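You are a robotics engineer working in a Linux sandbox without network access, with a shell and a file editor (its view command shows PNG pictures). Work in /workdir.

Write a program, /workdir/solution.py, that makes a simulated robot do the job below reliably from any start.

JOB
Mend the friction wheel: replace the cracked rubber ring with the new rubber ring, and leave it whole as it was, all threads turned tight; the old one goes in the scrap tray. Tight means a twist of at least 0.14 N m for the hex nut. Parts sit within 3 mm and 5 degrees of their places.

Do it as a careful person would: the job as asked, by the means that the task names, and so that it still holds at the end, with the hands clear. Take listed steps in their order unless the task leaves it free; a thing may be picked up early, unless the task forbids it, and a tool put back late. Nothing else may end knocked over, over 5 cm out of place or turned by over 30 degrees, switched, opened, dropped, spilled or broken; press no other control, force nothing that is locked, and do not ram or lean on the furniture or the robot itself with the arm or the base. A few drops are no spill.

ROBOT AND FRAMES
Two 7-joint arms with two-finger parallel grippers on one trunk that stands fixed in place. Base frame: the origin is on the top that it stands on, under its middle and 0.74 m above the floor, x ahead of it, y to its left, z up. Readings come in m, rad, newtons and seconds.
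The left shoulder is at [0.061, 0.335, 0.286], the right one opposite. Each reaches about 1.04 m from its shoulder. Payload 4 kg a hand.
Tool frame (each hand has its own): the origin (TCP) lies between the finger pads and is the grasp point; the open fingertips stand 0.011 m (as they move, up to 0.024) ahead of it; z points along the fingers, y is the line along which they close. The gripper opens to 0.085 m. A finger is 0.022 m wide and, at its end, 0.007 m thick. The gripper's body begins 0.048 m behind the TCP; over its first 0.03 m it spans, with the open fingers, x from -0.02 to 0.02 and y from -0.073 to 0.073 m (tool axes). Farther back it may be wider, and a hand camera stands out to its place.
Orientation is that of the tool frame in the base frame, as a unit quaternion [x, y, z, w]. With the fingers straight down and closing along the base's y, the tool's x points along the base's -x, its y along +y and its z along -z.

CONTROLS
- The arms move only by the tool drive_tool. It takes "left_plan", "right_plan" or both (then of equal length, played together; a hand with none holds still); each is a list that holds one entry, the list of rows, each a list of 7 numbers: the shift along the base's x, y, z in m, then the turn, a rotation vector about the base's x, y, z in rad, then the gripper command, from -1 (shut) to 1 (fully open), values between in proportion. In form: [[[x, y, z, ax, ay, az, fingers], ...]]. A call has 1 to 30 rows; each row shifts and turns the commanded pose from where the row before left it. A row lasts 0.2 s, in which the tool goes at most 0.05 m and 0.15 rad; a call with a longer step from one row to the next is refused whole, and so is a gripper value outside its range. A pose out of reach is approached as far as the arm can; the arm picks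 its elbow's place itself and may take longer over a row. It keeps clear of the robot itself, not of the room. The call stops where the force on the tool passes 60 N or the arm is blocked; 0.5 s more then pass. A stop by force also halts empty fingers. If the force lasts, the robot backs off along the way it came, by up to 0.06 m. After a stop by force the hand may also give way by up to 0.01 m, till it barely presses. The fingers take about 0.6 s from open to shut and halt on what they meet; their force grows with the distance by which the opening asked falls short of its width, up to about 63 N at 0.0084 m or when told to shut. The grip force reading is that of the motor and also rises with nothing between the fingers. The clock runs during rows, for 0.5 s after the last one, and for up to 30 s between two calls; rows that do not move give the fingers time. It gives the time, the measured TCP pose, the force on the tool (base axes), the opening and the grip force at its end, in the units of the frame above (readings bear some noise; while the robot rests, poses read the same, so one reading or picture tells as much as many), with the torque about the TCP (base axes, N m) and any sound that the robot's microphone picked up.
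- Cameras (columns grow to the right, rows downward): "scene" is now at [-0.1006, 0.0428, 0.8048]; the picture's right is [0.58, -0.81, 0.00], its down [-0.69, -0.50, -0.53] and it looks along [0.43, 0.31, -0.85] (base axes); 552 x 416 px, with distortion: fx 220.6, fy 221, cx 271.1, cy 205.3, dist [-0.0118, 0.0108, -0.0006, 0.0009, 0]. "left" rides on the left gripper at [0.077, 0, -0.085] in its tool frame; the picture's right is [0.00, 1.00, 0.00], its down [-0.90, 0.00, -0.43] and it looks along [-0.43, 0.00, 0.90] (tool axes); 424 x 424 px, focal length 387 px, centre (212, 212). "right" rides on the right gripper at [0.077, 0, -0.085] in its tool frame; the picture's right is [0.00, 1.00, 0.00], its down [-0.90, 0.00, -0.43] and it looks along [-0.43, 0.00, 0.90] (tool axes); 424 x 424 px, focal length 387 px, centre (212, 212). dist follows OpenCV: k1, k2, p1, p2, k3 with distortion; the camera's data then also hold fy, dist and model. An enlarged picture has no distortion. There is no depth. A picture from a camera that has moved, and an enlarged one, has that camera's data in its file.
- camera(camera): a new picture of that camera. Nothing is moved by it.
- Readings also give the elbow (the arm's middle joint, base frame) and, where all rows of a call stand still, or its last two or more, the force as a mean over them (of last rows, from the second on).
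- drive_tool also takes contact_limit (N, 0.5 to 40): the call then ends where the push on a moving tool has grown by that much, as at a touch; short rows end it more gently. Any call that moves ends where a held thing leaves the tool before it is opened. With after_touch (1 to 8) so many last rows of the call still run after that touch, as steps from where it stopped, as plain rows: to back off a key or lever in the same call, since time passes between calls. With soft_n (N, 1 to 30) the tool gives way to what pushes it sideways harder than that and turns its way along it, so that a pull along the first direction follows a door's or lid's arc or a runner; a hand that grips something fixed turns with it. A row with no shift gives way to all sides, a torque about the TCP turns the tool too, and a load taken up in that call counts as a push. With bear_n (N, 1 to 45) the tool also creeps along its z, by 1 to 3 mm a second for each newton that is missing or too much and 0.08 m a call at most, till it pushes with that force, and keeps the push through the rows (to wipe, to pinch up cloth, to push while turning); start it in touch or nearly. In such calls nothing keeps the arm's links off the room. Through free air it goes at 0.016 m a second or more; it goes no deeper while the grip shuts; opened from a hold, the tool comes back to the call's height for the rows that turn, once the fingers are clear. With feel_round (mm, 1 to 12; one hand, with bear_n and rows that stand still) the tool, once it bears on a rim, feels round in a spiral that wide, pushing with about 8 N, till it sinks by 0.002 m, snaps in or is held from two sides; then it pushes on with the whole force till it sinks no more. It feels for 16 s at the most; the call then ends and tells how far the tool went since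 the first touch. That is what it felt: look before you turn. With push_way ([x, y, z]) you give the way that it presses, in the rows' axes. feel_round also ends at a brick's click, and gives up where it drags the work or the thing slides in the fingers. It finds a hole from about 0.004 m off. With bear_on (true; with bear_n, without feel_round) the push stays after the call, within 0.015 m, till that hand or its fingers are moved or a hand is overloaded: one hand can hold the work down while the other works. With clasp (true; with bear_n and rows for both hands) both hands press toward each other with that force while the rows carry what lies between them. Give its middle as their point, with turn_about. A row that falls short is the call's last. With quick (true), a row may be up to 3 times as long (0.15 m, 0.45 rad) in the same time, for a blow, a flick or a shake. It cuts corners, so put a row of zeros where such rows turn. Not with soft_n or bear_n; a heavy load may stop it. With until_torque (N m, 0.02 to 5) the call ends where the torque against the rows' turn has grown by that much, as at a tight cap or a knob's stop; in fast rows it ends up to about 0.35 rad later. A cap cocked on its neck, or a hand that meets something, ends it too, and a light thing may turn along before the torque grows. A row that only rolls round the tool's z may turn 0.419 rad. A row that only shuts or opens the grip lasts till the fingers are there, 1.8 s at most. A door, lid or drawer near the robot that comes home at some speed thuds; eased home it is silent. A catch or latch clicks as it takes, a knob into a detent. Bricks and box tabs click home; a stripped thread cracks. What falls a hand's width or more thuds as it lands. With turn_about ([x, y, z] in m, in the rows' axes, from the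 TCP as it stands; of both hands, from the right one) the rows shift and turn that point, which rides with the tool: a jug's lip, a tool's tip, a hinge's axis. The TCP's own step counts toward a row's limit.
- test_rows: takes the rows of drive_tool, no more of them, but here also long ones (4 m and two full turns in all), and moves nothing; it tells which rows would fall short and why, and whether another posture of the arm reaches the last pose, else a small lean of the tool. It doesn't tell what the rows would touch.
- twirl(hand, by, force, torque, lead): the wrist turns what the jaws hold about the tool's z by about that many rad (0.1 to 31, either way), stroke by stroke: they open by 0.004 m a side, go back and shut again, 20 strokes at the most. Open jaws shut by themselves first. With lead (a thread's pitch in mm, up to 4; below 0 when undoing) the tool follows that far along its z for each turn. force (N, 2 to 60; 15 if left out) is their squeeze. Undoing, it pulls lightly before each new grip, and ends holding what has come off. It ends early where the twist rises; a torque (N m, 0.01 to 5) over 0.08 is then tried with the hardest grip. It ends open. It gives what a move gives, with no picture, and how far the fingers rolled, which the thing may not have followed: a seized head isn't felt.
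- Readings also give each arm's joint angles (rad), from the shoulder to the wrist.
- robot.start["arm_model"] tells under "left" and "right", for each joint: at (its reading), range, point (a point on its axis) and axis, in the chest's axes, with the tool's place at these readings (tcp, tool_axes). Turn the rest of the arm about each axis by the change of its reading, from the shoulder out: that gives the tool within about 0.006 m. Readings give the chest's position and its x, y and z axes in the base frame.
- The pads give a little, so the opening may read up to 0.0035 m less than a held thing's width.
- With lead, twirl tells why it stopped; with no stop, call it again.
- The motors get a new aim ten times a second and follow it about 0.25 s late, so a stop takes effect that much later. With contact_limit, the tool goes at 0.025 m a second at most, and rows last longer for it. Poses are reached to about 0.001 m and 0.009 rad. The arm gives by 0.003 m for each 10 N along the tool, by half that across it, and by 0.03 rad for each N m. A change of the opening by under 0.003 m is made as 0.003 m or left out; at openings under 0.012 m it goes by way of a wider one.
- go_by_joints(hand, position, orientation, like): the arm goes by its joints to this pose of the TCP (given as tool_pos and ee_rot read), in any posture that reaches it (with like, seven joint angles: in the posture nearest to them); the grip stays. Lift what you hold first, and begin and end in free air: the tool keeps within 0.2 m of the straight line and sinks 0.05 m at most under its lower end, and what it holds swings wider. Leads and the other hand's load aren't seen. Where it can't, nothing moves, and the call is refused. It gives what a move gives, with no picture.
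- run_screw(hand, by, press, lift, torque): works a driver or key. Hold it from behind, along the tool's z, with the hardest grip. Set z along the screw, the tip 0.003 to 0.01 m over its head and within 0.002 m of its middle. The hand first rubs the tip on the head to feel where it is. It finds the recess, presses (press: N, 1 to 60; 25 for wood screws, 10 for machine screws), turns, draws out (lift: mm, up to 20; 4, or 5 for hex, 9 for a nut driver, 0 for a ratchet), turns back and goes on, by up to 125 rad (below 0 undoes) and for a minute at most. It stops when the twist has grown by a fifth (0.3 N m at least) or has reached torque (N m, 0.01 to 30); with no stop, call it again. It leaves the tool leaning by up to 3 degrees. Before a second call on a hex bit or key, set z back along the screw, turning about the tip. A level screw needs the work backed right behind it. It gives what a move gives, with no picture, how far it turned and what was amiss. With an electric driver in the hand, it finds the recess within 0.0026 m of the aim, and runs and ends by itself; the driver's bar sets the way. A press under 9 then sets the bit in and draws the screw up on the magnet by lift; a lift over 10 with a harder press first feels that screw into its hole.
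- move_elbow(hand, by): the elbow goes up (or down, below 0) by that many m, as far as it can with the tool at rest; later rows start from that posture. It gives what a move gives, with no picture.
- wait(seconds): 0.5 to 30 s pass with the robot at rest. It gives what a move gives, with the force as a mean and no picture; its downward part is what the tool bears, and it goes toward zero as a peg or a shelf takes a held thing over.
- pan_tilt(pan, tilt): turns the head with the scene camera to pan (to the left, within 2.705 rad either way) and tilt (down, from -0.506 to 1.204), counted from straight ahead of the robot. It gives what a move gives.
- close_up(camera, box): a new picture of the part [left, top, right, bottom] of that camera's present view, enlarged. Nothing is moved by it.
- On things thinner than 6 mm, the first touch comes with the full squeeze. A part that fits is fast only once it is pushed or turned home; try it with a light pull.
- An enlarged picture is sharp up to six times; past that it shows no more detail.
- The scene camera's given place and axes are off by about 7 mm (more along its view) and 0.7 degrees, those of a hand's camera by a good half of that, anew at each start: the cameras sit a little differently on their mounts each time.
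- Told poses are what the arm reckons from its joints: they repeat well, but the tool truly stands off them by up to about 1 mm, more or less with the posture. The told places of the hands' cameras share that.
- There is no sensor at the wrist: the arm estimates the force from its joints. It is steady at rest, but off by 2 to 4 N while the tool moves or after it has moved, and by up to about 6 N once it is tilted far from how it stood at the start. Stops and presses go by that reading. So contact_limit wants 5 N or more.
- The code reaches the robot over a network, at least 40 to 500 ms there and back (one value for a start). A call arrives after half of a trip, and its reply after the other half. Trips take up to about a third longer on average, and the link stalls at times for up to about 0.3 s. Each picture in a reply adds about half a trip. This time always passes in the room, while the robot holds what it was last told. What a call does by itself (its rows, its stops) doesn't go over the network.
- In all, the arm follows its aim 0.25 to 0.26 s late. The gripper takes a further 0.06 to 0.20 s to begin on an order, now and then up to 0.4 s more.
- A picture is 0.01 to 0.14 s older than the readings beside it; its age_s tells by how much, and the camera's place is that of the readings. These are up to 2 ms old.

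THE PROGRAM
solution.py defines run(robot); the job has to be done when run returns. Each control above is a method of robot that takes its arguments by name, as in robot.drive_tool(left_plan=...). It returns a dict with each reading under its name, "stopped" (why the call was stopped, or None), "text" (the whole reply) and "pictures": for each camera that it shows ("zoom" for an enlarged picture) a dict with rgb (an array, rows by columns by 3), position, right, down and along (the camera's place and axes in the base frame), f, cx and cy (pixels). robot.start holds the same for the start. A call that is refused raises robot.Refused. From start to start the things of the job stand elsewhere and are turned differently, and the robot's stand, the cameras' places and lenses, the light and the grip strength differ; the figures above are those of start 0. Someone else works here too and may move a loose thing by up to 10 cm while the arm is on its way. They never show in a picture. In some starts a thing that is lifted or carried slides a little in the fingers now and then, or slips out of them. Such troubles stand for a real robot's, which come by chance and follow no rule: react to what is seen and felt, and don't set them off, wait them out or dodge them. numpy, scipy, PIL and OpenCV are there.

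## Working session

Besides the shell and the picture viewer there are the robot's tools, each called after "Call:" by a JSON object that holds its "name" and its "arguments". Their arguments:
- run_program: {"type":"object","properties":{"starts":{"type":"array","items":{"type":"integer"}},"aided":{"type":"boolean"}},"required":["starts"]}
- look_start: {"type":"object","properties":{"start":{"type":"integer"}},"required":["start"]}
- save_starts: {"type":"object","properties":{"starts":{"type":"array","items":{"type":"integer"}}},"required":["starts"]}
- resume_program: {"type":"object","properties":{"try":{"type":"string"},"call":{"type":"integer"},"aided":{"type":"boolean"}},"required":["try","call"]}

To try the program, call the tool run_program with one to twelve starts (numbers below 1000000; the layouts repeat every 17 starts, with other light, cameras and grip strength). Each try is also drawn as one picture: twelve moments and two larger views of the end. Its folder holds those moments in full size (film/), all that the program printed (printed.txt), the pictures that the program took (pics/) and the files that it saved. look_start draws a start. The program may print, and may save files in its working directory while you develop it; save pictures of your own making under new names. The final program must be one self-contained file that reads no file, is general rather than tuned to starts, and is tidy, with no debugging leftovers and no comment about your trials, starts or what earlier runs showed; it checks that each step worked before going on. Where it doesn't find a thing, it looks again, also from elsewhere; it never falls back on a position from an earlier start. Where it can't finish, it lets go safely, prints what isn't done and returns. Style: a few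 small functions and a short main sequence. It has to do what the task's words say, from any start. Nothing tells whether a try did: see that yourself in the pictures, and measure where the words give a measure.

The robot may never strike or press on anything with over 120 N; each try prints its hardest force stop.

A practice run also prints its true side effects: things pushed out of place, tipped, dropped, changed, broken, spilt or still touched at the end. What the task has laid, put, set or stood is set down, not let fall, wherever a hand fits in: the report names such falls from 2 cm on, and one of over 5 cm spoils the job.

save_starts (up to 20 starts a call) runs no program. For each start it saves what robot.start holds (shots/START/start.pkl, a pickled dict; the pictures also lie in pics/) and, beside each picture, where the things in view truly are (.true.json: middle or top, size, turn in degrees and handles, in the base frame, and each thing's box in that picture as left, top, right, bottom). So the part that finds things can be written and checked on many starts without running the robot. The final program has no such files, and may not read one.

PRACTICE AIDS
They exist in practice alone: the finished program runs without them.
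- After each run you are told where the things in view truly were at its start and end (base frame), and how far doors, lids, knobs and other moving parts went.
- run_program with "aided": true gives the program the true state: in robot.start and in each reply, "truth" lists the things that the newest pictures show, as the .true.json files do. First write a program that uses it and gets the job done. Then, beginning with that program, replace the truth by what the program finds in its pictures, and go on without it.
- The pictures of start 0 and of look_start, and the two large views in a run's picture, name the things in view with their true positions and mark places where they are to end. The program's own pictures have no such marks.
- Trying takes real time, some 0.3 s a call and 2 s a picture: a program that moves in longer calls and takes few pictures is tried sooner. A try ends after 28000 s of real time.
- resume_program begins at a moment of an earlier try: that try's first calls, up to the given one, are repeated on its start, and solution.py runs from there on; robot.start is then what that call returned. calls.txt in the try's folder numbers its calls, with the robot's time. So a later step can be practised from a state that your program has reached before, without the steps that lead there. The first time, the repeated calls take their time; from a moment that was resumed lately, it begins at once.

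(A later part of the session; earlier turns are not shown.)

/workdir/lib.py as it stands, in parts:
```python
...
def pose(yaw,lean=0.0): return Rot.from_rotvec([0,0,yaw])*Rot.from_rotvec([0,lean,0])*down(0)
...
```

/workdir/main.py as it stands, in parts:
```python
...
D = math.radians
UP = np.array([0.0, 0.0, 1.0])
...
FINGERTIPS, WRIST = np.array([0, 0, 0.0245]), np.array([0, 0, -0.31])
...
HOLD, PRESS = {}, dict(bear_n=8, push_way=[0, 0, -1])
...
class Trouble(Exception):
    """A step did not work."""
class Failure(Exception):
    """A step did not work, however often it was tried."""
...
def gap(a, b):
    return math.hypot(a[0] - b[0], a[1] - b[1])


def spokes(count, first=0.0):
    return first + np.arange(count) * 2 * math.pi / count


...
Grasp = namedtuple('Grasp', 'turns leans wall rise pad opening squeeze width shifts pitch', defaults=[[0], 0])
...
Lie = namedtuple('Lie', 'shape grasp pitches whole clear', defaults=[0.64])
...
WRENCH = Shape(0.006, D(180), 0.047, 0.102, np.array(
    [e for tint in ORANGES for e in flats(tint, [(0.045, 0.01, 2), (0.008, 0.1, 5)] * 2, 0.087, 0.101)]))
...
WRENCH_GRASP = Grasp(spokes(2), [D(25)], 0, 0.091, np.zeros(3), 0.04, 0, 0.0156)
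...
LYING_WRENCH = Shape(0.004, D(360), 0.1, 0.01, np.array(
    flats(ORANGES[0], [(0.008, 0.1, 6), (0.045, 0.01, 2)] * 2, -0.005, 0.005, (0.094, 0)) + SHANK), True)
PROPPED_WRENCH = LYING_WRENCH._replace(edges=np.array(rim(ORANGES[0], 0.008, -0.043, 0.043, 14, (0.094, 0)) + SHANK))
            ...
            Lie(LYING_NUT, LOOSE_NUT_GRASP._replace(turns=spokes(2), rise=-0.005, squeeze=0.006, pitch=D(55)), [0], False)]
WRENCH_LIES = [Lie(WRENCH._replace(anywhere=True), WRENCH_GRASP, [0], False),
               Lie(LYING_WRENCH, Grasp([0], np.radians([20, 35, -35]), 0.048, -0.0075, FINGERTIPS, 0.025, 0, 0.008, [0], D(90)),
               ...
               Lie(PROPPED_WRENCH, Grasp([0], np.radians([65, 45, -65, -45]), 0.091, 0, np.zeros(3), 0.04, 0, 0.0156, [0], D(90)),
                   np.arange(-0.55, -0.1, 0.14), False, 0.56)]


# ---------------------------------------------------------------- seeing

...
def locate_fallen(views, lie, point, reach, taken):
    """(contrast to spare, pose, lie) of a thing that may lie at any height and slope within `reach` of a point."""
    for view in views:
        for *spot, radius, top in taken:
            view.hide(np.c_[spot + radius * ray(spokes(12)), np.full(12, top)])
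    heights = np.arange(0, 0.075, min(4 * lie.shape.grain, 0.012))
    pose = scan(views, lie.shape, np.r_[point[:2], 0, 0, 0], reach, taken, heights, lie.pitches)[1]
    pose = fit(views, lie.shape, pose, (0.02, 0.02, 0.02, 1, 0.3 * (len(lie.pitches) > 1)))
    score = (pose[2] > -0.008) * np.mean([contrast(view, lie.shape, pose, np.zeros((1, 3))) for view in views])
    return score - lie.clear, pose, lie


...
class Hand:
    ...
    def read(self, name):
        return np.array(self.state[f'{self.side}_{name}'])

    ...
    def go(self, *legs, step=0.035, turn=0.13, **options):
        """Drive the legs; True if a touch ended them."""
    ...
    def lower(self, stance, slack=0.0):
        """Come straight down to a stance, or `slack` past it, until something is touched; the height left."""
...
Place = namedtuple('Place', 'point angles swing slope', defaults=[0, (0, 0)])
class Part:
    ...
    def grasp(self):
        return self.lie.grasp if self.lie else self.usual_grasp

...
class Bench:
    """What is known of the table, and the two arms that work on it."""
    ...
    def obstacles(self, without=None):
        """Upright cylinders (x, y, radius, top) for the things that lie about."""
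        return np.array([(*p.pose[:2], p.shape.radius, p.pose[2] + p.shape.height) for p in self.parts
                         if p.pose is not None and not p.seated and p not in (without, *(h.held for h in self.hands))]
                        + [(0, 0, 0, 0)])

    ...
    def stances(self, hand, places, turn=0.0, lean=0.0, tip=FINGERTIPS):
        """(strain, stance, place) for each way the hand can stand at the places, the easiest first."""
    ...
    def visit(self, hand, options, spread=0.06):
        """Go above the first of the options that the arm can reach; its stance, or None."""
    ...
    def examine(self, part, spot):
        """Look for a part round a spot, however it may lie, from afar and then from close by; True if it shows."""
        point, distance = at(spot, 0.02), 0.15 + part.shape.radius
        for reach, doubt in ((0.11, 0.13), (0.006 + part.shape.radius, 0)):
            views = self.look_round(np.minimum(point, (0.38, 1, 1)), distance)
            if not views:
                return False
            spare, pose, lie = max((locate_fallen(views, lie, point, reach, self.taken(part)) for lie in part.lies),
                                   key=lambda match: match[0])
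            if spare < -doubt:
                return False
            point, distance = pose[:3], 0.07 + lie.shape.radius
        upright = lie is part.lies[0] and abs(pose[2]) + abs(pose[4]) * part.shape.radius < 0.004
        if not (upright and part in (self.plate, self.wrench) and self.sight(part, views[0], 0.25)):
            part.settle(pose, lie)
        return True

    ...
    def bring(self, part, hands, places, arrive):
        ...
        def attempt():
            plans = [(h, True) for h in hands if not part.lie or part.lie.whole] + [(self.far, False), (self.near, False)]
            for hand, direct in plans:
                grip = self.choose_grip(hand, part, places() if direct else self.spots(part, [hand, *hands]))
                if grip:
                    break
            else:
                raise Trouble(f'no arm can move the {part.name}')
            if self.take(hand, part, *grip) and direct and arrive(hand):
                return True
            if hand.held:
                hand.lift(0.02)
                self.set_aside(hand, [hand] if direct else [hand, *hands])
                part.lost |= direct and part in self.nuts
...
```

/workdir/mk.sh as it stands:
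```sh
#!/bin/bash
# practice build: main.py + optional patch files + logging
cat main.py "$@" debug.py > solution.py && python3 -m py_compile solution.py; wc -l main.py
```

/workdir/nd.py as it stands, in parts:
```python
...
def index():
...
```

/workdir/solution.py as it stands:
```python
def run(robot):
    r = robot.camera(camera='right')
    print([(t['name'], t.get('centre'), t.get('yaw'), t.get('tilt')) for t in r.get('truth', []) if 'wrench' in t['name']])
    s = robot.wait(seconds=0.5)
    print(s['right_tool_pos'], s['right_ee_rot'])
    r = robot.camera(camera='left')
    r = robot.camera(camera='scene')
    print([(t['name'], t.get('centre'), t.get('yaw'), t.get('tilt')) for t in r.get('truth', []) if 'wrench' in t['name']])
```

View /tmp/m.png

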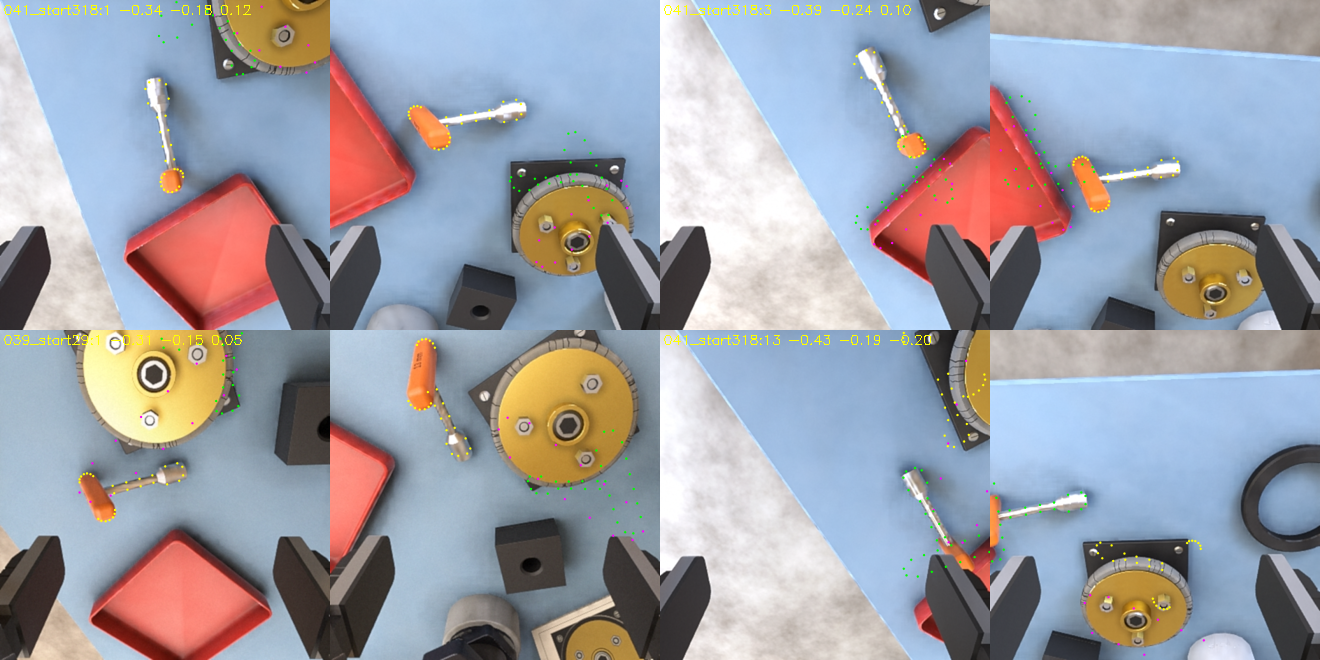

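```bash
cd /workdir && cat slipw.py; sed -i 's/np.arange(-0.55, -0.1, 0.14), False, 0.56)/np.arange(-0.55, -0.1, 0.14), False, 0.52)/' main.py; cat > topple.py <<'EOF'


_bl0 = break_loose; _toppled = []
def break_loose(bench, hand, k):
    if _toppled: return _bl0(bench, hand, k)
    _toppled.append(1); rng = np.random.default_rng()
    cells, room = bench.table
    things = bench.obstacles(bench.wrench)
    aside = (np.linalg.norm(cells[:, None, :2] - things[:, :2], axis=2) - things[:, 2]).min(axis=1)
    a, b = bench.wheel.pose[:3], bench.stand.pose[:3]
    ok = (aside > 0.02) & (room > 0.02) & (np.minimum(np.linalg.norm(cells - a, axis=1), np.linalg.norm(cells - b, axis=1)) < 0.17) & (cells[:, 0] > 0.1) & (cells[:, 0] < 0.34)
    turn, lean, tip = hand.grip
    for cell in rng.permutation(cells[ok]):
        o = bench.stances(hand, [Place(cell + UP * 0.004, spokes(12))], turn, lean + rng.choice([-1, 1]) * D(16), tip)[:5]
        if not o or o[0][0] > 12: continue
        hand.aimed = bench.visit(hand, [o[i] for i in rng.permutation(len(o))])
        if hand.aimed: break
    hand.lower(hand.aimed)
    hand.go(dict(width=0.02), HOLD, dict(point=hand.point + UP * 0.002), HOLD)
    hand.go(dict(point=hand.point + UP * 0.08), HOLD)
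    hand.go(dict(width=0), HOLD, HOLD)
    raise Trouble('TOPPLED')
def take_off(bench, nut):
    raise Failure('ENOUGH')
EOF
./mk.sh topple.py
```

```text
SLIP = dict(wrench=1, most=1)
def run(robot):
    bench = Bench(robot)
    try:
        bench.survey(); bench.find_seats(); loosen_nuts(bench, bench.nuts)
        print('loose')
    except (Trouble, Failure) as trouble:
        print('FAILED', trouble)
    bench.withdraw()
1174 main.py
```

Call:
{"name": "run_program", "arguments": {"starts": [17,18,19,20,21,22,23,24,27,29,30,33], "aided": true}}

```text
start 17: the program ran to its end; ended at 350 s after 129 calls; force stops 0; side effects: none; picture: runs/044_start17/film.png
truly, at the start (base frame, m): new rubber ring middle [0.259, 0.083, 0.007], turned 17.0 degrees; side plate middle [0.2, 0.28, 0.056], turned 90.0 degrees; cracked rubber ring middle [0.2, 0.28, 0.04], turned 90.0 degrees; scrap tray middle [0.24, 0.617, 0.015], turned 74.0 degrees
truly, at the end (base frame, m): new rubber ring middle [0.259, 0.083, 0.007], turned 17.0 degrees; side plate middle [0.2, 0.28, 0.056], turned 90.0 degrees; cracked rubber ring middle [0.2, 0.28, 0.04], turned 90.0 degrees; scrap top [0.24, 0.617, 0.004], turned 74.0 degrees; scrap tray middle [0.24, 0.617, 0.015], turned 74.0 degrees; socket wrench middle [0.074, 0.467, 0.057], turned -95.0 degrees; wrench stand middle [0.073, 0.467, 0.019], turned 85.0 degrees
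Trying again: TOPPLED
Giving up, as ENOUGH. Not done: take the wheel apart, change the ring, put the wheel together, tighten the nuts

start 18: the program ran to its end; ended at 362 s after 130 calls; force stops 0; side effects: none; picture: runs/044_start18/film.png
truly, at the start (base frame, m): new rubber ring middle [0.243, -0.515, 0.007], turned 154.0 degrees; side plate middle [0.2, -0.27, 0.056], turned 90.0 degrees; cracked rubber ring middle [0.2, -0.27, 0.04], turned 90.0 degrees; scrap top [0.255, -0.07, 0.004], turned 65.0 degrees; scrap tray middle [0.255, -0.07, 0.015], turned 65.0 degrees
truly, at the end (base frame, m): new rubber ring middle [0.243, -0.515, 0.007], turned 154.0 degrees; side plate middle [0.2, -0.27, 0.056], turned 90.0 degrees; hex nut middle [0.217, -0.3, 0.055], turned 177.0 degrees; hex nut middle [0.217, -0.24, 0.055], turned 137.0 degrees; cracked rubber ring middle [0.2, -0.27, 0.04], turned 90.0 degrees; scrap top [0.255, -0.07, 0.004], turned 65.0 degrees; leaflet middle [-0.1, -0.422, 0.133], turned 92.0 degrees
Trying again: TOPPLED
Giving up, as ENOUGH. Not done: take the wheel apart, change the ring, put the wheel together, tighten the nuts

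start 19: the program ran to its end; ended at 433 s after 131 calls; force stops 0; side effects: none; picture: runs/044_start19/film.png
truly, at the start (base frame, m): new rubber ring middle [0.248, -0.514, 0.007], turned 108.0 degrees; side plate middle [0.2, -0.32, 0.056], turned 90.0 degrees; cracked rubber ring middle [0.2, -0.32, 0.04], turned 90.0 degrees; scrap top [0.278, -0.074, 0.004], turned 113.0 degrees; scrap tray middle [0.278, -0.074, 0.015], turned 113.0 degrees
truly, at the end (base frame, m): new rubber ring middle [0.248, -0.514, 0.007], turned 108.0 degrees; side plate middle [0.2, -0.32, 0.056], turned 91.0 degrees; cracked rubber ring middle [0.2, -0.32, 0.04], turned 90.0 degrees; scrap top [0.278, -0.074, 0.004], turned 113.0 degrees
Trying again: TOPPLED
Giving up, as ENOUGH. Not done: take the wheel apart, change the ring, put the wheel together, tighten the nuts

start 20: the program ran to its end; ended at 476 s after 140 calls; force stops 0; side effects: none; picture: runs/044_start20/film.png
truly, at the start (base frame, m): new rubber ring middle [0.195, -0.504, 0.007], turned -45.0 degrees; side plate middle [0.2, -0.32, 0.056], turned 90.0 degrees; cracked rubber ring middle [0.2, -0.32, 0.04], turned 90.0 degrees; scrap top [0.282, -0.014, 0.004], turned 118.0 degrees; scrap tray middle [0.282, -0.014, 0.015], turned 118.0 degrees
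truly, at the end (base frame, m): new rubber ring middle [0.195, -0.504, 0.007], turned -45.0 degrees; side plate middle [0.2, -0.32, 0.056], turned 90.0 degrees; hex nut middle [0.165, -0.32, 0.055], turned 180.0 degrees; hex nut middle [0.217, -0.29, 0.055], turned 180.0 degrees; cracked rubber ring middle [0.2, -0.32, 0.04], turned 90.0 degrees; scrap top [0.282, -0.014, 0.004], turned 118.0 degrees; leaflet middle [-0.111, -0.439, 0.133], turned 94.0 degrees; scrap tray middle [0.282, -0.014, 0.015], turned 118.0 degrees
Trying again: TOPPLED
Giving up, as ENOUGH. Not done: take the wheel apart, change the ring, put the wheel together, tighten the nuts

start 21: the program ran to its end; ended at 768 s after 256 calls; force stops 0; side effects: none; picture: runs/044_start21/film.png
truly, at the start (base frame, m): new rubber ring middle [0.19, -0.375, 0.007], turned -178.0 degrees; side plate middle [0.2, -0.22, 0.056], turned 90.0 degrees; cracked rubber ring middle [0.2, -0.22, 0.04], turned 90.0 degrees; scrap top [0.302, -0.017, 0.004], turned 93.0 degrees; scrap tray middle [0.302, -0.017, 0.015], turned 93.0 degrees
truly, at the end (base frame, m): new rubber ring middle [0.19, -0.375, 0.007], turned -178.0 degrees; side plate middle [0.2, -0.22, 0.056], turned 90.0 degrees; cracked rubber ring middle [0.2, -0.22, 0.04], turned 90.0 degrees; scrap top [0.302, -0.017, 0.004], turned 93.0 degrees; scrap tray middle [0.302, -0.017, 0.015], turned 93.0 degrees
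Trying again: TOPPLED
Trying again: no arm can move the wrench
Trying again: no arm can move the wrench
Trying again: no arm can move the wrench
Trying again: no arm can move the wrench
Trying again: no arm can move the wrench
Trying again: no arm can move the wrench
Trying again: no arm can move the wrench
Trying again: no arm can move the wrench
Trying again: no arm can move the wrench
Trying again: no arm can move the wrench
Trying again: no arm can move the wrench
Trying again: no arm can move the wrench
Giving up, as the work on the wrench keeps going wrong. Not done: take the wheel apart, change the ring, put the wheel together, tighten the nuts

start 22: the program ran to its end; ended at 1302 s after 347 calls; force stops 0; side effects: none; picture: runs/044_start22/film.png
truly, at the start (base frame, m): new rubber ring middle [0.291, -0.594, 0.007], turned 103.0 degrees; side plate middle [0.2, -0.32, 0.056], turned 90.0 degrees; cracked rubber ring middle [0.2, -0.32, 0.04], turned 90.0 degrees; scrap top [0.255, -0.004, 0.004], turned 101.0 degrees; scrap tray middle [0.255, -0.004, 0.015], turned 101.0 degrees
truly, at the end (base frame, m): new rubber ring middle [0.291, -0.594, 0.007], turned 103.0 degrees; side plate middle [0.2, -0.32, 0.056], turned 90.0 degrees; cracked rubber ring middle [0.2, -0.32, 0.04], turned 90.0 degrees; scrap top [0.255, -0.004, 0.004], turned 101.0 degrees; socket wrench middle [0.273, -0.434, 0.028], turned 4.0 degrees; leaflet middle [-0.133, -0.432, 0.133], turned 90.0 degrees; scrap tray middle [0.255, -0.004, 0.015], turned 101.0 degrees
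Trying again: TOPPLED
Trying again: no arm can move the wrench
Trying again: no arm can move the wrench
Trying again: no arm can move the wrench
Trying again: no arm can move the wrench
Trying again: no arm can move the wrench
Trying again: no arm can move the wrench
Trying again: no arm can move the wrench
Trying again: no arm can move the wrench
Trying again: no arm can move the wrench
Trying again: no arm can move the wrench
Trying again: no arm can move the wrench
Trying again: no arm can move the wrench
Trying again: no arm can move the wrench
Giving up, as the work on the wrench keeps going wrong. Not done: take the wheel apart, change the ring, put the wheel together, tighten the nuts

start 23: the program ran to its end; ended at 506 s after 165 calls; force stops 0; side effects: none; picture: runs/044_start23/film.png
truly, at the start (base frame, m): new rubber ring middle [0.315, 0.055, 0.007], turned 58.0 degrees; side plate middle [0.15, 0.13, 0.056], turned 90.0 degrees; cracked rubber ring middle [0.15, 0.13, 0.04], turned 90.0 degrees; scrap top [0.234, 0.346, 0.004], turned 86.0 degrees; scrap tray middle [0.234, 0.346, 0.015], turned 86.0 degrees
truly, at the end (base frame, m): new rubber ring middle [0.315, 0.055, 0.007], turned 58.0 degrees; side plate middle [0.15, 0.13, 0.056], turned 90.0 degrees; hex nut middle [0.115, 0.13, 0.055], turned 156.0 degrees; hex nut middle [0.168, 0.1, 0.055], turned 156.0 degrees; hex nut middle [0.168, 0.16, 0.055], turned 175.0 degrees; cracked rubber ring middle [0.149, 0.131, 0.04], turned 90.0 degrees; scrap top [0.234, 0.346, 0.004], turned 86.0 degrees; scrap tray middle [0.234, 0.346, 0.015], turned 86.0 degrees
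Trying again: TOPPLED
Giving up, as ENOUGH. Not done: take the wheel apart, change the ring, put the wheel together, tighten the nuts

start 24: the program ran to its end; ended at 803 s after 206 calls; force stops 0; side effects: none; picture: runs/044_start24/film.png
truly, at the start (base frame, m): new rubber ring middle [0.277, -0.495, 0.007], turned -22.0 degrees; side plate middle [0.2, -0.27, 0.056], turned 90.0 degrees; cracked rubber ring middle [0.2, -0.27, 0.04], turned 90.0 degrees; scrap top [0.194, 0.059, 0.004], turned 72.0 degrees
truly, at the end (base frame, m): new rubber ring middle [0.277, -0.495, 0.007], turned -22.0 degrees; side plate middle [0.2, -0.27, 0.056], turned 90.0 degrees; hex nut middle [0.165, -0.27, 0.055], turned 90.0 degrees; hex nut middle [0.217, -0.3, 0.055], turned 90.0 degrees; hex nut middle [0.217, -0.24, 0.055], turned 90.0 degrees; cracked rubber ring middle [0.2, -0.27, 0.04], turned 90.0 degrees; scrap top [0.194, 0.059, 0.004], turned 72.0 degrees; scrap tray middle [0.194, 0.059, 0.015], turned 72.0 degrees; socket wrench middle [0.308, -0.321, 0.028], turned 60.0 degrees
Trying again: TOPPLED
Trying again: no arm can move the wrench
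Trying again: no arm can move the wrench
Trying again: no arm can move the wrench
Trying again: no arm can move the wrench
Trying again: no arm can move the wrench
Trying again: no arm can move the wrench
Trying again: no arm can move the wrench
Trying again: no arm can move the wrench
Trying again: no arm can move the wrench
Trying again: no arm can move the wrench
Trying again: no arm can move the wrench
Trying again: no arm can move the wrench
Giving up, as the work on the wrench keeps going wrong. Not done: take the wheel apart, change the ring, put the wheel together, tighten the nuts

start 27: the program ran to its end; ended at 522 s after 174 calls; force stops 0; side effects: none; picture: runs/044_start27/film.png
truly, at the start (base frame, m): new rubber ring middle [0.208, 0.237, 0.007], turned 96.0 degrees; side plate middle [0.15, 0.07, 0.056], turned -90.0 degrees; cracked rubber ring middle [0.15, 0.07, 0.04], turned -90.0 degrees; scrap top [0.07, -0.179, 0.004], turned -88.0 degrees; auger grease tin middle [0.579, 0.53, 0.463], turned -89.0 degrees; leaflet middle [0.449, 0.081, 0.133], turned -88.0 degrees; gearbox oil bottle middle [0.579, 0.4, 0.528], turned -107.0 degrees; socket wrench middle [0.255, -0.139, 0.057], turned -63.0 degrees; wrench stand middle [0.255, -0.139, 0.019], turned -63.0 degrees
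truly, at the end (base frame, m): new rubber ring middle [0.208, 0.237, 0.007], turned 96.0 degrees; side plate middle [0.15, 0.07, 0.056], turned -90.0 degrees; cracked rubber ring middle [0.15, 0.07, 0.04], turned -90.0 degrees; scrap top [0.07, -0.179, 0.004], turned -88.0 degrees; socket wrench middle [0.256, -0.139, 0.057], turned 116.0 degrees; wrench stand middle [0.255, -0.139, 0.019], turned -63.0 degrees; auger grease tin middle [0.579, 0.53, 0.463], turned -89.0 degrees; scrap tray middle [0.07, -0.179, 0.015], turned -88.0 degrees; chute slick can middle [0.579, -0.45, 0.514], turned -106.0 degrees; gearbox oil bottle middle [0.579, 0.4, 0.528], turned -107.0 degrees; leaflet middle [0.449, 0.081, 0.133], turned -88.0 degrees
Trying again: TOPPLED
Giving up, as ENOUGH. Not done: take the wheel apart, change the ring, put the wheel together, tighten the nuts

start 29: the program ran to its end; ended at 441 s after 137 calls; force stops 0; side effects: none; picture: runs/044_start29/film.png
truly, at the start (base frame, m): new rubber ring middle [0.309, -0.401, 0.007], turned 178.0 degrees; side plate middle [0.2, -0.22, 0.056], turned 90.0 degrees; hex nut middle [0.165, -0.22, 0.055], turned 90.0 degrees; hex nut middle [0.217, -0.19, 0.055], turned 90.0 degrees; cracked rubber ring middle [0.2, -0.22, 0.04], turned 90.0 degrees; scrap top [0.288, 0.053, 0.004], turned 115.0 degrees; scrap tray middle [0.288, 0.053, 0.015], turned 115.0 degrees
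truly, at the end (base frame, m): new rubber ring middle [0.309, -0.401, 0.007], turned 178.0 degrees; side plate middle [0.2, -0.22, 0.056], turned 90.0 degrees; hex nut middle [0.165, -0.22, 0.055], turned 160.0 degrees; hex nut middle [0.217, -0.25, 0.055], turned -161.0 degrees; hex nut middle [0.217, -0.19, 0.055], turned 160.0 degrees; cracked rubber ring middle [0.2, -0.22, 0.04], turned 90.0 degrees; scrap top [0.288, 0.053, 0.004], turned 115.0 degrees; scrap tray middle [0.288, 0.053, 0.015], turned 115.0 degrees
Trying again: TOPPLED
Giving up, as ENOUGH. Not done: take the wheel apart, change the ring, put the wheel together, tighten the nuts

start 30: the program ran to its end; ended at 398 s after 124 calls; force stops 0; side effects: none; picture: runs/044_start30/film.png
truly, at the start (base frame, m): new rubber ring middle [0.198, 0.299, 0.007], turned -74.0 degrees; side plate middle [0.15, 0.07, 0.056], turned -90.0 degrees; cracked rubber ring middle [0.15, 0.07, 0.04], turned -90.0 degrees; scrap top [0.038, -0.167, 0.004], turned -87.0 degrees; auger grease tin middle [0.579, 0.53, 0.463], turned -89.0 degrees; socket wrench middle [0.248, -0.062, 0.057], turned -94.0 degrees; gearbox oil bottle middle [0.579, 0.4, 0.528], turned -107.0 degrees; leaflet middle [0.454, 0.241, 0.133], turned -99.0 degrees; wrench stand middle [0.248, -0.062, 0.019], turned -94.0 degrees
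truly, at the end (base frame, m): new rubber ring middle [0.198, 0.299, 0.007], turned -74.0 degrees; side plate middle [0.15, 0.07, 0.056], turned -90.0 degrees; cracked rubber ring middle [0.15, 0.07, 0.04], turned -90.0 degrees; scrap top [0.038, -0.167, 0.004], turned -87.0 degrees; socket wrench middle [0.248, -0.063, 0.057], turned -93.0 degrees; wrench stand middle [0.248, -0.062, 0.019], turned -94.0 degrees; auger grease tin middle [0.579, 0.53, 0.463], turned -89.0 degrees; leaflet middle [0.454, 0.241, 0.133], turned -99.0 degrees; scrap tray middle [0.038, -0.167, 0.015], turned -87.0 degrees; gearbox oil bottle middle [0.579, 0.4, 0.528], turned -107.0 degrees
Trying again: TOPPLED
Giving up, as ENOUGH. Not done: take the wheel apart, change the ring, put the wheel together, tighten the nuts

start 33: the program ran to its end; ended at 341 s after 116 calls; force stops 0; side effects: none; picture: runs/044_start33/film.png
truly, at the start (base frame, m): new rubber ring middle [0.217, -0.371, 0.007], turned -150.0 degrees; side plate middle [0.2, -0.22, 0.056], turned 90.0 degrees; cracked rubber ring middle [0.2, -0.22, 0.04], turned 90.0 degrees; scrap top [0.31, 0.041, 0.004], turned 84.0 degrees; scrap tray middle [0.31, 0.041, 0.015], turned 84.0 degrees
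truly, at the end (base frame, m): new rubber ring middle [0.217, -0.371, 0.007], turned -150.0 degrees; side plate middle [0.2, -0.22, 0.056], turned 90.0 degrees; hex nut middle [0.217, -0.19, 0.055], turned 160.0 degrees; cracked rubber ring middle [0.2, -0.22, 0.04], turned 90.0 degrees; scrap top [0.31, 0.041, 0.004], turned 84.0 degrees; scrap tray middle [0.31, 0.041, 0.015], turned 84.0 degrees; socket wrench middle [0.132, 0.011, 0.057], turned 100.0 degrees; wrench stand middle [0.133, 0.011, 0.019], turned 101.0 degrees
Trying again: TOPPLED
Giving up, as ENOUGH. Not done: take the wheel apart, change the ring, put the wheel together, tighten the nuts
```

```bash
cd /workdir; for s in 17 18 19 20 21 22 23 24 27 29 30 33; do echo == $s; grep "FALLEN" runs/044_start$s/log.txt | grep close | awk '$6>0.5' | head -2 | cut -c1-150; grep "<< choose_grip" runs/044_start$s/log.txt | sed -n 2,4p | cut -c1-150; done; sed -n '/TOPPLED/,/no arm/p' runs/044_start22/log.txt | grep -v "drive\|camera" | cut -c1-200 | head -40
```

```text
== 17
FALLEN 6 wrench lie2 close 0.62 [0.3094 0.1806 0.0052] [ 59. -24.] 3s [([0.332, 0.221, 0.028], 60.0, 67)]
FALLEN 10 wrench lie0 close 0.80 [ 0.3399  0.2175 -0.0026] [60.  0.] 0s [([0.339, 0.218, 0.051], 60.0, 0)]
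<< choose_grip  right wrench  -> None
<< choose_grip  left wrench  -> (3.1416 0.7854 [0.3094 0.1806 0.0052] y-121 l-21)
<< choose_grip  left wrench  -> (3.1416 0.4363 [0.3407 0.2174 0.    ] y-120 l25)
== 18
FALLEN 5 wrench lie1 close 0.71 [ 0.3208 -0.3884  0.0165] [-67.   4.] 6s [([0.34, -0.435, 0.009], -157.0, 91)]
FALLEN 10 wrench lie0 close 0.71 [ 0.3627 -0.2863 -0.0022] [30.  0.] 0s [([0.363, -0.285, 0.051], -150.0, 0)]
<< choose_grip  right wrench  -> (3.1416 0.4363 [ 0.0654 -0.1     0.006 ] y91 l25)
<< choose_grip  left wrench  -> None
<< choose_grip  right wrench  -> (0.0000 -0.9599 [ 0.3208 -0.3884  0.0165] y-67 l39)
== 19
FALLEN 6 wrench lie2 close 0.60 [ 0.1763 -0.2174  0.0056] [ -1. -24.] 3s [([0.223, -0.219, 0.028], 0.0, 67)]
FALLEN 10 wrench lie0 close 0.72 [ 0.3386  0.0998 -0.0036] [31.  0.] 0s [([0.338, 0.099, 0.051], 30.0, 0)]
<< choose_grip  left wrench  -> (0.0000 -0.7854 [ 0.1763 -0.2174  0.0056] y-1 l21)
<< choose_grip  right wrench  -> (3.1416 0.4363 [0.3403 0.0995 0.    ] y212 l25)
== 20
FALLEN 6 wrench lie2 close 0.62 [ 0.3018 -0.3542  0.009 ] [-92. -23.] 4s [([0.299, -0.401, 0.028], 88.0, 67)]
FALLEN 10 wrench lie0 close 0.72 [ 0.3389 -0.2417 -0.0026] [-60.   0.] 0s [([0.339, -0.241, 0.051], 120.0, 0)]
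<< choose_grip  left wrench  -> None
<< choose_grip  right wrench  -> (0.0000 -0.7854 [ 0.3018 -0.3542  0.009 ] y-92 l22)
<< choose_grip  right wrench  -> (3.1416 0.4363 [ 0.3386 -0.2417  0.    ] y120 l25)
== 21
FALLEN 6 wrench lie2 close 0.63 [ 0.1398 -0.0263  0.0038] [-150.  -24.] 3s [([0.1, -0.05, 0.028], 30.0, 67)]
FALLEN 12 wrench lie2 close 0.63 [ 0.1388 -0.0265  0.0033] [-149.  -25.] 3s [([0.1, -0.05, 0.028], 30.0, 67)]
<< choose_grip  right wrench  -> (3.1416 0.4363 [ 0.0747 -0.1533  0.006 ] y91 l25)
<< choose_grip  left wrench  -> None
<< choose_grip  right wrench  -> None
== 22
FALLEN 6 wrench lie2 close 0.72 [ 0.3224 -0.4306  0.0096] [-175.  -23.] 3s [([0.273, -0.434, 0.028], 4.0, 67)]
FALLEN 12 wrench lie2 close 0.70 [ 0.3222 -0.4301  0.01  ] [-175.  -23.] 3s [([0.273, -0.434, 0.028], 4.0, 67)]
<< choose_grip  left wrench  -> None
<< choose_grip  right wrench  -> None
<< choose_grip  left wrench  -> None
== 23
FALLEN 6 wrench lie2 close 0.59 [ 0.2137 -0.0067  0.0073] [ 83. -24.] 4s [([0.221, 0.042, 0.028], 86.0, 67)]
FALLEN 25 wrench lie0 close 0.77 [ 0.1593 -0.0228 -0.0076] [-31.   0.] 0s [([0.161, -0.018, 0.051], 150.0, 0)]
<< choose_grip  right wrench  -> (0.0000 -0.7854 [ 0.2137 -0.0067  0.0073] y83 l21)
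<< choose_grip  right wrench  -> (3.1416 0.4363 [ 0.1593 -0.0228 -0.0076] y149 l25)
<< choose_grip  left wrench  -> (0.0000 0.4363 [ 0.1619 -0.0249  0.    ] y-121 l25)
== 24
FALLEN 6 wrench lie2 close 0.67 [ 0.3313 -0.2784  0.0088] [-120.  -23.] 4s [([0.308, -0.321, 0.028], 60.0, 67)]
FALLEN 12 wrench lie2 close 0.59 [ 0.3286 -0.278   0.0066] [-118.  -24.] 4s [([0.308, -0.321, 0.028], 60.0, 67)]
<< choose_grip  right wrench  -> (0.0000 0.4363 [ 0.1099 -0.1227  0.006 ] y80 l25)
<< choose_grip  left wrench  -> None
<< choose_grip  right wrench  -> None
== 27
FALLEN 5 wrench lie1 close 0.71 [ 0.1489 -0.0259  0.0158] [-47.   5.] 7s [([0.186, -0.063, 0.009], 44.0, 91)]
FALLEN 11 wrench lie1 close 0.69 [0.3019 0.0818 0.0158] [-109.    5.] 7s [([0.287, 0.034, 0.009], -19.0, 91)]
<< choose_grip  right wrench  -> (3.1416 0.9599 [ 0.1489 -0.0259  0.0158] y133 l-40)
<< choose_grip  right wrench  -> None
<< choose_grip  left wrench  -> (0.0000 -1.2217 [0.3019 0.0818 0.0158] y-109 l25)
== 29
FALLEN 6 wrench lie2 close 0.64 [ 0.2125 -0.3593  0.0061] [-69. -25.] 4s [([0.229, -0.402, 0.028], -69.0, 67)]
FALLEN 10 wrench lie0 close 0.72 [ 0.3375 -0.1583 -0.0027] [-60.   0.] 0s [([0.338, -0.158, 0.051], -60.0, 0)]
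<< choose_grip  left wrench  -> None
<< choose_grip  right wrench  -> (0.0000 -0.4363 [ 0.2125 -0.3593  0.0061] y-69 l40)
<< choose_grip  right wrench  -> (3.1416 0.4363 [ 0.3376 -0.1585  0.    ] y120 l25)
== 30
FALLEN 6 wrench lie2 close 0.62 [0.2796 0.1485 0.0042] [150. -25.] 4s [([0.241, 0.171, 0.028], -29.0, 67)]
FALLEN 10 wrench lie0 close 0.68 [ 0.2795  0.1557 -0.0031] [-60.   0.] 0s [([0.282, 0.156, 0.051], -60.0, 0)]
<< choose_grip  left wrench  -> (0.0000 0.4363 [ 0.2468 -0.0632  0.006 ] y-94 l25)
<< choose_grip  right wrench  -> (3.1416 0.7854 [0.2796 0.1485 0.0042] y-30 l-20)
<< choose_grip  left wrench  -> (3.1416 0.4363 [0.2786 0.1573 0.    ] y-60 l25)
== 33
FALLEN 6 wrench lie2 close 0.55 [ 0.1165 -0.1519  0.0079] [ 29. -24.] 4s [([0.158, -0.13, 0.028], 30.0, 67)]
FALLEN 10 wrench lie0 close 0.69 [ 0.3402 -0.1605 -0.0022] [30.  0.] 0s [([0.341, -0.161, 0.051], 30.0, 0)]
<< choose_grip  left wrench  -> (3.1416 0.4363 [ 0.1165 -0.1519  0.0079] y-151 l-41)
<< choose_grip  right wrench  -> (0.0000 0.4363 [ 0.3411 -0.1606  0.    ] y30 l25)
PRINT Trying again: TOPPLED
>> recover  wrench t=89
<< recover  wrench -> None
>> search  wrench t=92
>> park  right t=92
<< park  right -> None
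>> park  left t=102
<< park  left -> None
FALLEN 1 wrench lie0 far 0.35 [ 0.2284 -0.3726  0.0125] [10.  0.] 1s [([0.273, -0.434, 0.028], 4.0, 67)]
FALLEN 2 wrench lie1 far 0.40 [ 0.3216 -0.4322  0.014 ] [-182.  -11.] 32s [([0.273, -0.434, 0.028], 4.0, 67)]
FALLEN 3 wrench lie2 far 0.72 [ 0.3225 -0.4308  0.01  ] [-176.  -23.] 17s [([0.273, -0.434, 0.028], 4.0, 67)]
>> park  right t=118
<< park  right -> None
>> park  left t=158
<< park  left -> None
FALLEN 4 wrench lie0 close 0.33 [ 0.2648 -0.3966  0.0204] [77.  0.] 0s [([0.273, -0.434, 0.028], 4.0, 67)]
FALLEN 5 wrench lie1 close 0.39 [ 0.3218 -0.4309  0.0101] [-178.  -17.] 7s [([0.273, -0.434, 0.028], 4.0, 67)]
FALLEN 6 wrench lie2 close 0.72 [ 0.3224 -0.4306  0.0096] [-175.  -23.] 3s [([0.273, -0.434, 0.028], 4.0, 67)]
<< search  wrench -> None
<< spots wrench ['left', 'right'] 6 [ 0.36 -0.26  0.  ]
<< choose_grip  left wrench  -> None
<< spots wrench ['right', 'right'] 6 [ 0.36 -0.3   0.  ]
<< choose_grip  right wrench  -> None
PRINT Trying again: no arm can move the wrench
```

```bash
cd /workdir && python3 - <<'EOF'
s=open('main.py').read()
def rep(a,b):
    global s
    assert s.count(a)==1,(s.count(a),a)
    s=s.replace(a,b)
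i=s.index('WRENCH_LIES = [');j=s.index('# ---------------------------------------------------------------- seeing')
s=s[:i]+'''SHANK_GRASP = Grasp(spokes(2), [0, D(20)], 0.048, -0.0075, FINGERTIPS, 0.025, 0, 0.008)
PROP_GRASP = Grasp([0], np.radians([65, 45, 25, -65, -45, -25]), 0.091, 0.012, np.zeros(3), 0.04, 0, 0.0156, [0], D(90))
WRENCH_LIES = [Lie(WRENCH._replace(anywhere=True), WRENCH_GRASP, [0], False),
               Lie(LYING_WRENCH, SHANK_GRASP._replace(turns=[0], leans=np.radians([20, 35, -35]), pitch=D(90)),
                   np.arange(-0.8, 0.5, 0.2), False, 0.56),
               Lie(PROPPED_WRENCH, PROP_GRASP, np.arange(-0.55, -0.1, 0.14), False, 0.5)]


'''+s[j:]
rep('''                    break
            else:
                raise Trouble(f'no arm can move the {part.name}')
''','''                    break
            else:
                if part is not self.wrench or not part.grasp.pitch:
                    raise Trouble(f'no arm can move the {part.name}')
                part.lie = part.lie._replace(grasp=SHANK_GRASP)  # No room to stand it up here: shift it as it lies.
                return False
''')
rep("abs(pose[2]) + abs(pose[4]) * part.shape.radius < 0.004","pose[2] + abs(pose[4]) * part.shape.radius < 0.004")
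rep("(pose[2] > -0.008)","(pose[2] > -0.012)")
open('main.py','w').write(s)
EOF
cat > fallen.py <<'EOF'


_f0 = Bench.find; _s0 = Bench.search
def _f1(s, *parts):
    if s.wrench in parts and s.wrench.pose is None:
        s.wrench.pose = np.array([*WHERE[:2], 0, 0, 0.0]); s.wrench.lost = True
        s.stand.pose = np.array([*WHERE[2:4], 0, D(WHERE[4]), 0.0])
        parts = [p for p in parts if p is not s.wrench]
        if not parts: return []
    return _f0(s, *parts)
Bench.find = _f1
_g0 = Bench.sight
def _g1(s, part, view, reach=0.13):
    return False if part is s.wrench and part.pose is None else _g0(s, part, view, reach)
Bench.sight = _g1
def take_off(bench, nut):
    raise Failure('ENOUGH')
TRIES = 7
EOF
for s in 21 22 24; do grep -B2 -A3 "TOPPLED" runs/044_start$s/log.txt | cut -c1-100; grep -m1 "sight  wrench  -> True" runs/044_start$s/log.txt; done; grep -n "FALLEN" runs/044_start23/log.txt | cut -c1-140
```

```text
   #48 drive r t=80 tip [ 0.1201 -0.0401  0.0862] y30 l9 w0.0203 g0 F [2 0 1] q [ 1.   0.2 -0.4 -0.8
   #49 drive r t=82 tip [ 0.1202 -0.0401  0.0861] y30 l9 w0.0000 g48 F [2 0 1] q [ 1.   0.2 -0.4 -0.
PRINT Trying again: TOPPLED
>> recover  wrench t=82
   #50 drive r t=84 tip [ 0.0948 -0.0544  0.1994] y30 l9 w0.0080 g0 F [2 0 1] q [ 1.   0.1 -0.4 -0.8
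<< recover  wrench -> None
<< sight  wrench  -> True [ 0.0788 -0.1309  0.006  -1.5522  0.    ]
   #43 drive r t=88 tip [ 0.3002 -0.4398  0.0868] y-0 l9 w0.0205 g0 F [-2  1 -1] q [-0.7  0.2 -0.3  
   #44 drive r t=89 tip [ 0.3001 -0.4399  0.0866] y-0 l9 w0.0000 g42 F [-1  1 -1] q [-0.7  0.2 -0.3 
PRINT Trying again: TOPPLED
>> recover  wrench t=89
   #45 drive r t=92 tip [ 0.2706 -0.4396  0.1995] y-0 l9 w0.0080 g0 F [-1  3 -1] q [-0.7  0.1 -0.3  
<< recover  wrench -> None
<< sight  wrench  -> True [ 0.0639 -0.1768  0.006  -1.2743  0.    ]
   #46 drive r t=80 tip [ 0.3202 -0.2993  0.0864] y60 l9 w0.0203 g0 F [ 0 -1  0] q [ 0.   0.1 -0.2  
   #47 drive r t=82 tip [ 0.32   -0.2992  0.0863] y60 l9 w0.0000 g44 F [ 0 -1  0] q [ 0.   0.1 -0.2 
PRINT Trying again: TOPPLED
>> recover  wrench t=82
   #48 drive r t=84 tip [ 0.3059 -0.3246  0.2006] y60 l9 w0.0081 g0 F [ 1  0 -1] q [ 0.   0.  -0.2  
<< recover  wrench -> None
<< sight  wrench  -> True [ 0.1119 -0.1391  0.006   1.3947  0.    ]
71:FALLEN 1 wrench lie0 far 0.19 [0.2549 0.0927 0.0484] [28.  0.] 1s [([0.221, 0.042, 0.028], 86.0, 67)]
72:FALLEN 2 wrench lie1 far 0.35 [ 0.2746  0.0121 -0.0014] [110. -34.] 32s [([0.221, 0.042, 0.028], 86.0, 67)]
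73:FALLEN 3 wrench lie2 far 0.58 [ 0.2194 -0.0111  0.0109] [ 88. -21.] 17s [([0.221, 0.042, 0.028], 86.0, 67)]
78:FALLEN 4 wrench lie0 close 0.13 [ 0.2031  0.0305 -0.0036] [60.  0.] 0s [([0.221, 0.042, 0.028], 86.0, 67)]
79:FALLEN 5 wrench lie1 close 0.39 [0.2719 0.0156 0.0052] [102. -52.] 7s [([0.221, 0.042, 0.028], 86.0, 67)]
80:FALLEN 6 wrench lie2 close 0.59 [ 0.2137 -0.0067  0.0073] [ 83. -24.] 4s [([0.221, 0.042, 0.028], 86.0, 67)]
108:FALLEN 7 wrench lie0 far 0.83 [ 0.1594 -0.021  -0.004 ] [-30.   0.] 1s [([0.161, -0.018, 0.051], 150.0, 0)]
109:FALLEN 8 wrench lie1 far 0.64 [ 0.1125 -0.1009  0.1042] [59.  7.] 29s [([0.161, -0.018, 0.051], 150.0, 0)]
110:FALLEN 9 wrench lie2 far 0.40 [0.1014 0.0571 0.0415] [-57. -25.] 15s [([0.161, -0.018, 0.051], 150.0, 0)]
115:FALLEN 10 wrench lie0 close 0.00 [ 0.1589 -0.0234 -0.0092] [-31.   0.] 0s [([0.161, -0.018, 0.051], 150.0, 0)]
116:FALLEN 11 wrench lie1 close 0.47 [ 0.171  -0.0014  0.0085] [-120.  -78.] 6s [([0.161, -0.018, 0.051], 150.0, 0)]
117:FALLEN 12 wrench lie2 close 0.38 [ 0.1213 -0.0019  0.0235] [-28. -20.] 4s [([0.161, -0.018, 0.051], 150.0, 0)]
122:FALLEN 13 wrench lie0 far 0.63 [ 0.1588 -0.0178 -0.0002] [-32.   0.] 1s [([0.161, -0.018, 0.051], 150.0, 0)]
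123:FALLEN 14 wrench lie1 far 0.42 [0.2049 0.0604 0.0699] [-120.  -15.] 30s [([0.161, -0.018, 0.051], 150.0, 0)]
124:FALLEN 15 wrench lie2 far 0.39 [0.228  0.0513 0.0702] [-117.  -28.] 14s [([0.161, -0.018, 0.051], 150.0, 0)]
129:FALLEN 16 wrench lie0 close 0.00 [ 0.1589 -0.0236 -0.009 ] [-31.   0.] 0s [([0.161, -0.018, 0.051], 150.0, 0)]
130:FALLEN 17 wrench lie1 close 0.46 [ 0.1713 -0.0003  0.008 ] [-120.  -78.] 5s [([0.161, -0.018, 0.051], 150.0, 0)]
131:FALLEN 18 wrench lie2 close 0.40 [ 0.1237 -0.0055  0.0238] [-27. -20.] 3s [([0.161, -0.018, 0.051], 150.0, 0)]
136:FALLEN 19 wrench lie0 far 0.00 [ 0.1601  0.129  -0.0168] [88.  0.] 1s [([0.161, -0.018, 0.051], 150.0, 0)]
137:FALLEN 20 wrench lie1 far 0.31 [0.1994 0.0656 0.0002] [ 82. -25.] 21s [([0.161, -0.018, 0.051], 150.0, 0)]
138:FALLEN 21 wrench lie2 far 0.20 [0.1224 0.07   0.0233] [-86. -23.] 13s [([0.161, -0.018, 0.051], 150.0, 0)]
143:FALLEN 22 wrench lie0 far 0.72 [ 0.1598 -0.024  -0.0049] [-30.   0.] 1s [([0.161, -0.018, 0.051], 150.0, 0)]
144:FALLEN 23 wrench lie1 far 0.53 [0.2064 0.0584 0.0788] [-120.   -8.] 24s [([0.161, -0.018, 0.051], 150.0, 0)]
145:FALLEN 24 wrench lie2 far 0.44 [0.205  0.0553 0.0696] [-137.  -25.] 13s [([0.161, -0.018, 0.051], 150.0, 0)]
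150:FALLEN 25 wrench lie0 close 0.77 [ 0.1593 -0.0228 -0.0076] [-31.   0.] 0s [([0.161, -0.018, 0.051], 150.0, 0)]
151:FALLEN 26 wrench lie1 close 0.47 [ 0.1248 -0.0813  0.0439] [ 60. -39.] 5s [([0.161, -0.018, 0.051], 150.0, 0)]
152:FALLEN 27 wrench lie2 close 0.34 [ 0.1215 -0.0013  0.0228] [-30. -20.] 3s [([0.161, -0.018, 0.051], 150.0, 0)]
```

```bash
cd /workdir && sed -i 's/point, distance = pose\[:3\], 0.07 + lie.shape.radius/point, distance = pose[:3], 0.07 + max(lie.shape.radius, lie.shape.height)/' main.py && grep -c "max(lie.shape.radius" main.py && cat > where.py <<'EOF'

WHERE = None
_sv = Bench.survey
def _sv1(s):
    global WHERE
    p = s.hands[1].read('tool_pos')
    WHERE = min([(0.12, -0.04, 0.0788, -0.1309, -89), (0.3, -0.44, 0.0639, -0.1768, -73), (0.32, -0.3, 0.1119, -0.1391, 80)], key=lambda w: gap(w, p))
    _sv(s)
Bench.survey = _sv1
EOF
./mk.sh fallen.py where.py
```

```text
1
1178 main.py
```

Call:
{"name": "resume_program", "arguments": {"try": "runs/044_start21", "call": 50, "aided": true}}

```text
start 21: the program ran to its end; ended at 84 s after 0 calls; force stops 0; side effects: none; picture: runs/045_start21/film.png
truly, at the start (base frame, m): new rubber ring middle [0.19, -0.375, 0.007], turned -178.0 degrees; side plate middle [0.2, -0.22, 0.056], turned 90.0 degrees; cracked rubber ring middle [0.2, -0.22, 0.04], turned 90.0 degrees; scrap top [0.302, -0.017, 0.004], turned 93.0 degrees; scrap tray middle [0.302, -0.017, 0.015], turned 93.0 degrees
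truly, at the end (base frame, m): new rubber ring middle [0.19, -0.375, 0.007], turned -178.0 degrees; side plate middle [0.2, -0.22, 0.056], turned 90.0 degrees; cracked rubber ring middle [0.2, -0.22, 0.04], turned 90.0 degrees; socket wrench middle [0.1, -0.05, 0.028], turned 30.0 degrees; wrench stand middle [0.074, -0.152, 0.019], turned 92.0 degrees; scrap tray middle [0.302, -0.017, 0.015], turned 93.0 degrees; leaflet middle [-0.117, -0.291, 0.133], turned 84.0 degrees
CRASH KeyError('scene')
```

Call:
{"name": "resume_program", "arguments": {"try": "runs/044_start22", "call": 45, "aided": true}}

```text
start 22: the program ran to its end; ended at 92 s after 0 calls; force stops 0; side effects: none; picture: runs/046_start22/film.png
truly, at the start (base frame, m): new rubber ring middle [0.291, -0.594, 0.007], turned 103.0 degrees; side plate middle [0.2, -0.32, 0.056], turned 90.0 degrees; cracked rubber ring middle [0.2, -0.32, 0.04], turned 90.0 degrees; scrap top [0.255, -0.004, 0.004], turned 101.0 degrees; scrap tray middle [0.255, -0.004, 0.015], turned 101.0 degrees
truly, at the end (base frame, m): new rubber ring middle [0.291, -0.594, 0.007], turned 103.0 degrees; side plate middle [0.2, -0.32, 0.056], turned 90.0 degrees; hex nut middle [0.165, -0.32, 0.055], turned 90.0 degrees; hex nut middle [0.217, -0.35, 0.055], turned 90.0 degrees; hex nut middle [0.217, -0.29, 0.055], turned 90.0 degrees; cracked rubber ring middle [0.2, -0.32, 0.04], turned 90.0 degrees; scrap top [0.255, -0.004, 0.004], turned 101.0 degrees; socket wrench middle [0.273, -0.434, 0.028], turned 4.0 degrees; wrench stand middle [0.068, -0.185, 0.019], turned 108.0 degrees; scrap tray middle [0.255, -0.004, 0.015], turned 101.0 degrees; leaflet middle [-0.133, -0.432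, 0.133], turned 90.0 degrees
CRASH KeyError('scene')
```

Call:
{"name": "resume_program", "arguments": {"try": "runs/044_start24", "call": 48, "aided": true}}

```text
start 24: the program ran to its end; ended at 84 s after 0 calls; force stops 0; side effects: none; picture: runs/047_start24/film.png
truly, at the start (base frame, m): new rubber ring middle [0.277, -0.495, 0.007], turned -22.0 degrees; side plate middle [0.2, -0.27, 0.056], turned 90.0 degrees; cracked rubber ring middle [0.2, -0.27, 0.04], turned 90.0 degrees; scrap top [0.194, 0.059, 0.004], turned 72.0 degrees
truly, at the end (base frame, m): new rubber ring middle [0.277, -0.495, 0.007], turned -22.0 degrees; side plate middle [0.2, -0.27, 0.056], turned 90.0 degrees; hex nut middle [0.217, -0.3, 0.055], turned 90.0 degrees; hex nut middle [0.217, -0.24, 0.055], turned 90.0 degrees; cracked rubber ring middle [0.2, -0.27, 0.04], turned 90.0 degrees; scrap top [0.194, 0.059, 0.004], turned 72.0 degrees; socket wrench middle [0.308, -0.321, 0.028], turned 60.0 degrees; wrench stand middle [0.11, -0.126, 0.019], turned 80.0 degrees; scrap tray middle [0.194, 0.059, 0.015], turned 72.0 degrees
CRASH KeyError('scene')
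```

```bash
cd /workdir && sed -i "s/    _sv(s)/    s.robot.start['pictures']['scene'] = s.robot.camera(camera='scene')['pictures']['scene']\n    _sv(s)/; s/0.0788, -0.1309/0.074, -0.152/" where.py && ./mk.sh fallen.py where.py
```

```text
1178 main.py
```

Call:
{"name": "resume_program", "arguments": {"try": "runs/044_start21", "call": 50, "aided": true}}

```text
start 21: the program ran to its end; ended at 280 s after 106 calls; force stops 0; side effects: none; picture: runs/048_start21/film.png
truly, at the start (base frame, m): new rubber ring middle [0.19, -0.375, 0.007], turned -178.0 degrees; side plate middle [0.2, -0.22, 0.056], turned 90.0 degrees; cracked rubber ring middle [0.2, -0.22, 0.04], turned 90.0 degrees; scrap top [0.302, -0.017, 0.004], turned 93.0 degrees; scrap tray middle [0.302, -0.017, 0.015], turned 93.0 degrees
truly, at the end (base frame, m): new rubber ring middle [0.19, -0.375, 0.007], turned -178.0 degrees; side plate middle [0.2, -0.22, 0.056], turned 90.0 degrees; cracked rubber ring middle [0.2, -0.22, 0.04], turned 90.0 degrees; scrap top [0.319, 0.216, 0.004], turned 90.0 degrees; scrap tray middle [0.319, 0.216, 0.015], turned 90.0 degrees; socket wrench middle [0.34, 0.16, 0.03], turned 65.0 degrees
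Giving up, as the work on the wrench keeps going wrong. Not done: take the wheel apart, change the ring, put the wheel together, tighten the nuts
```

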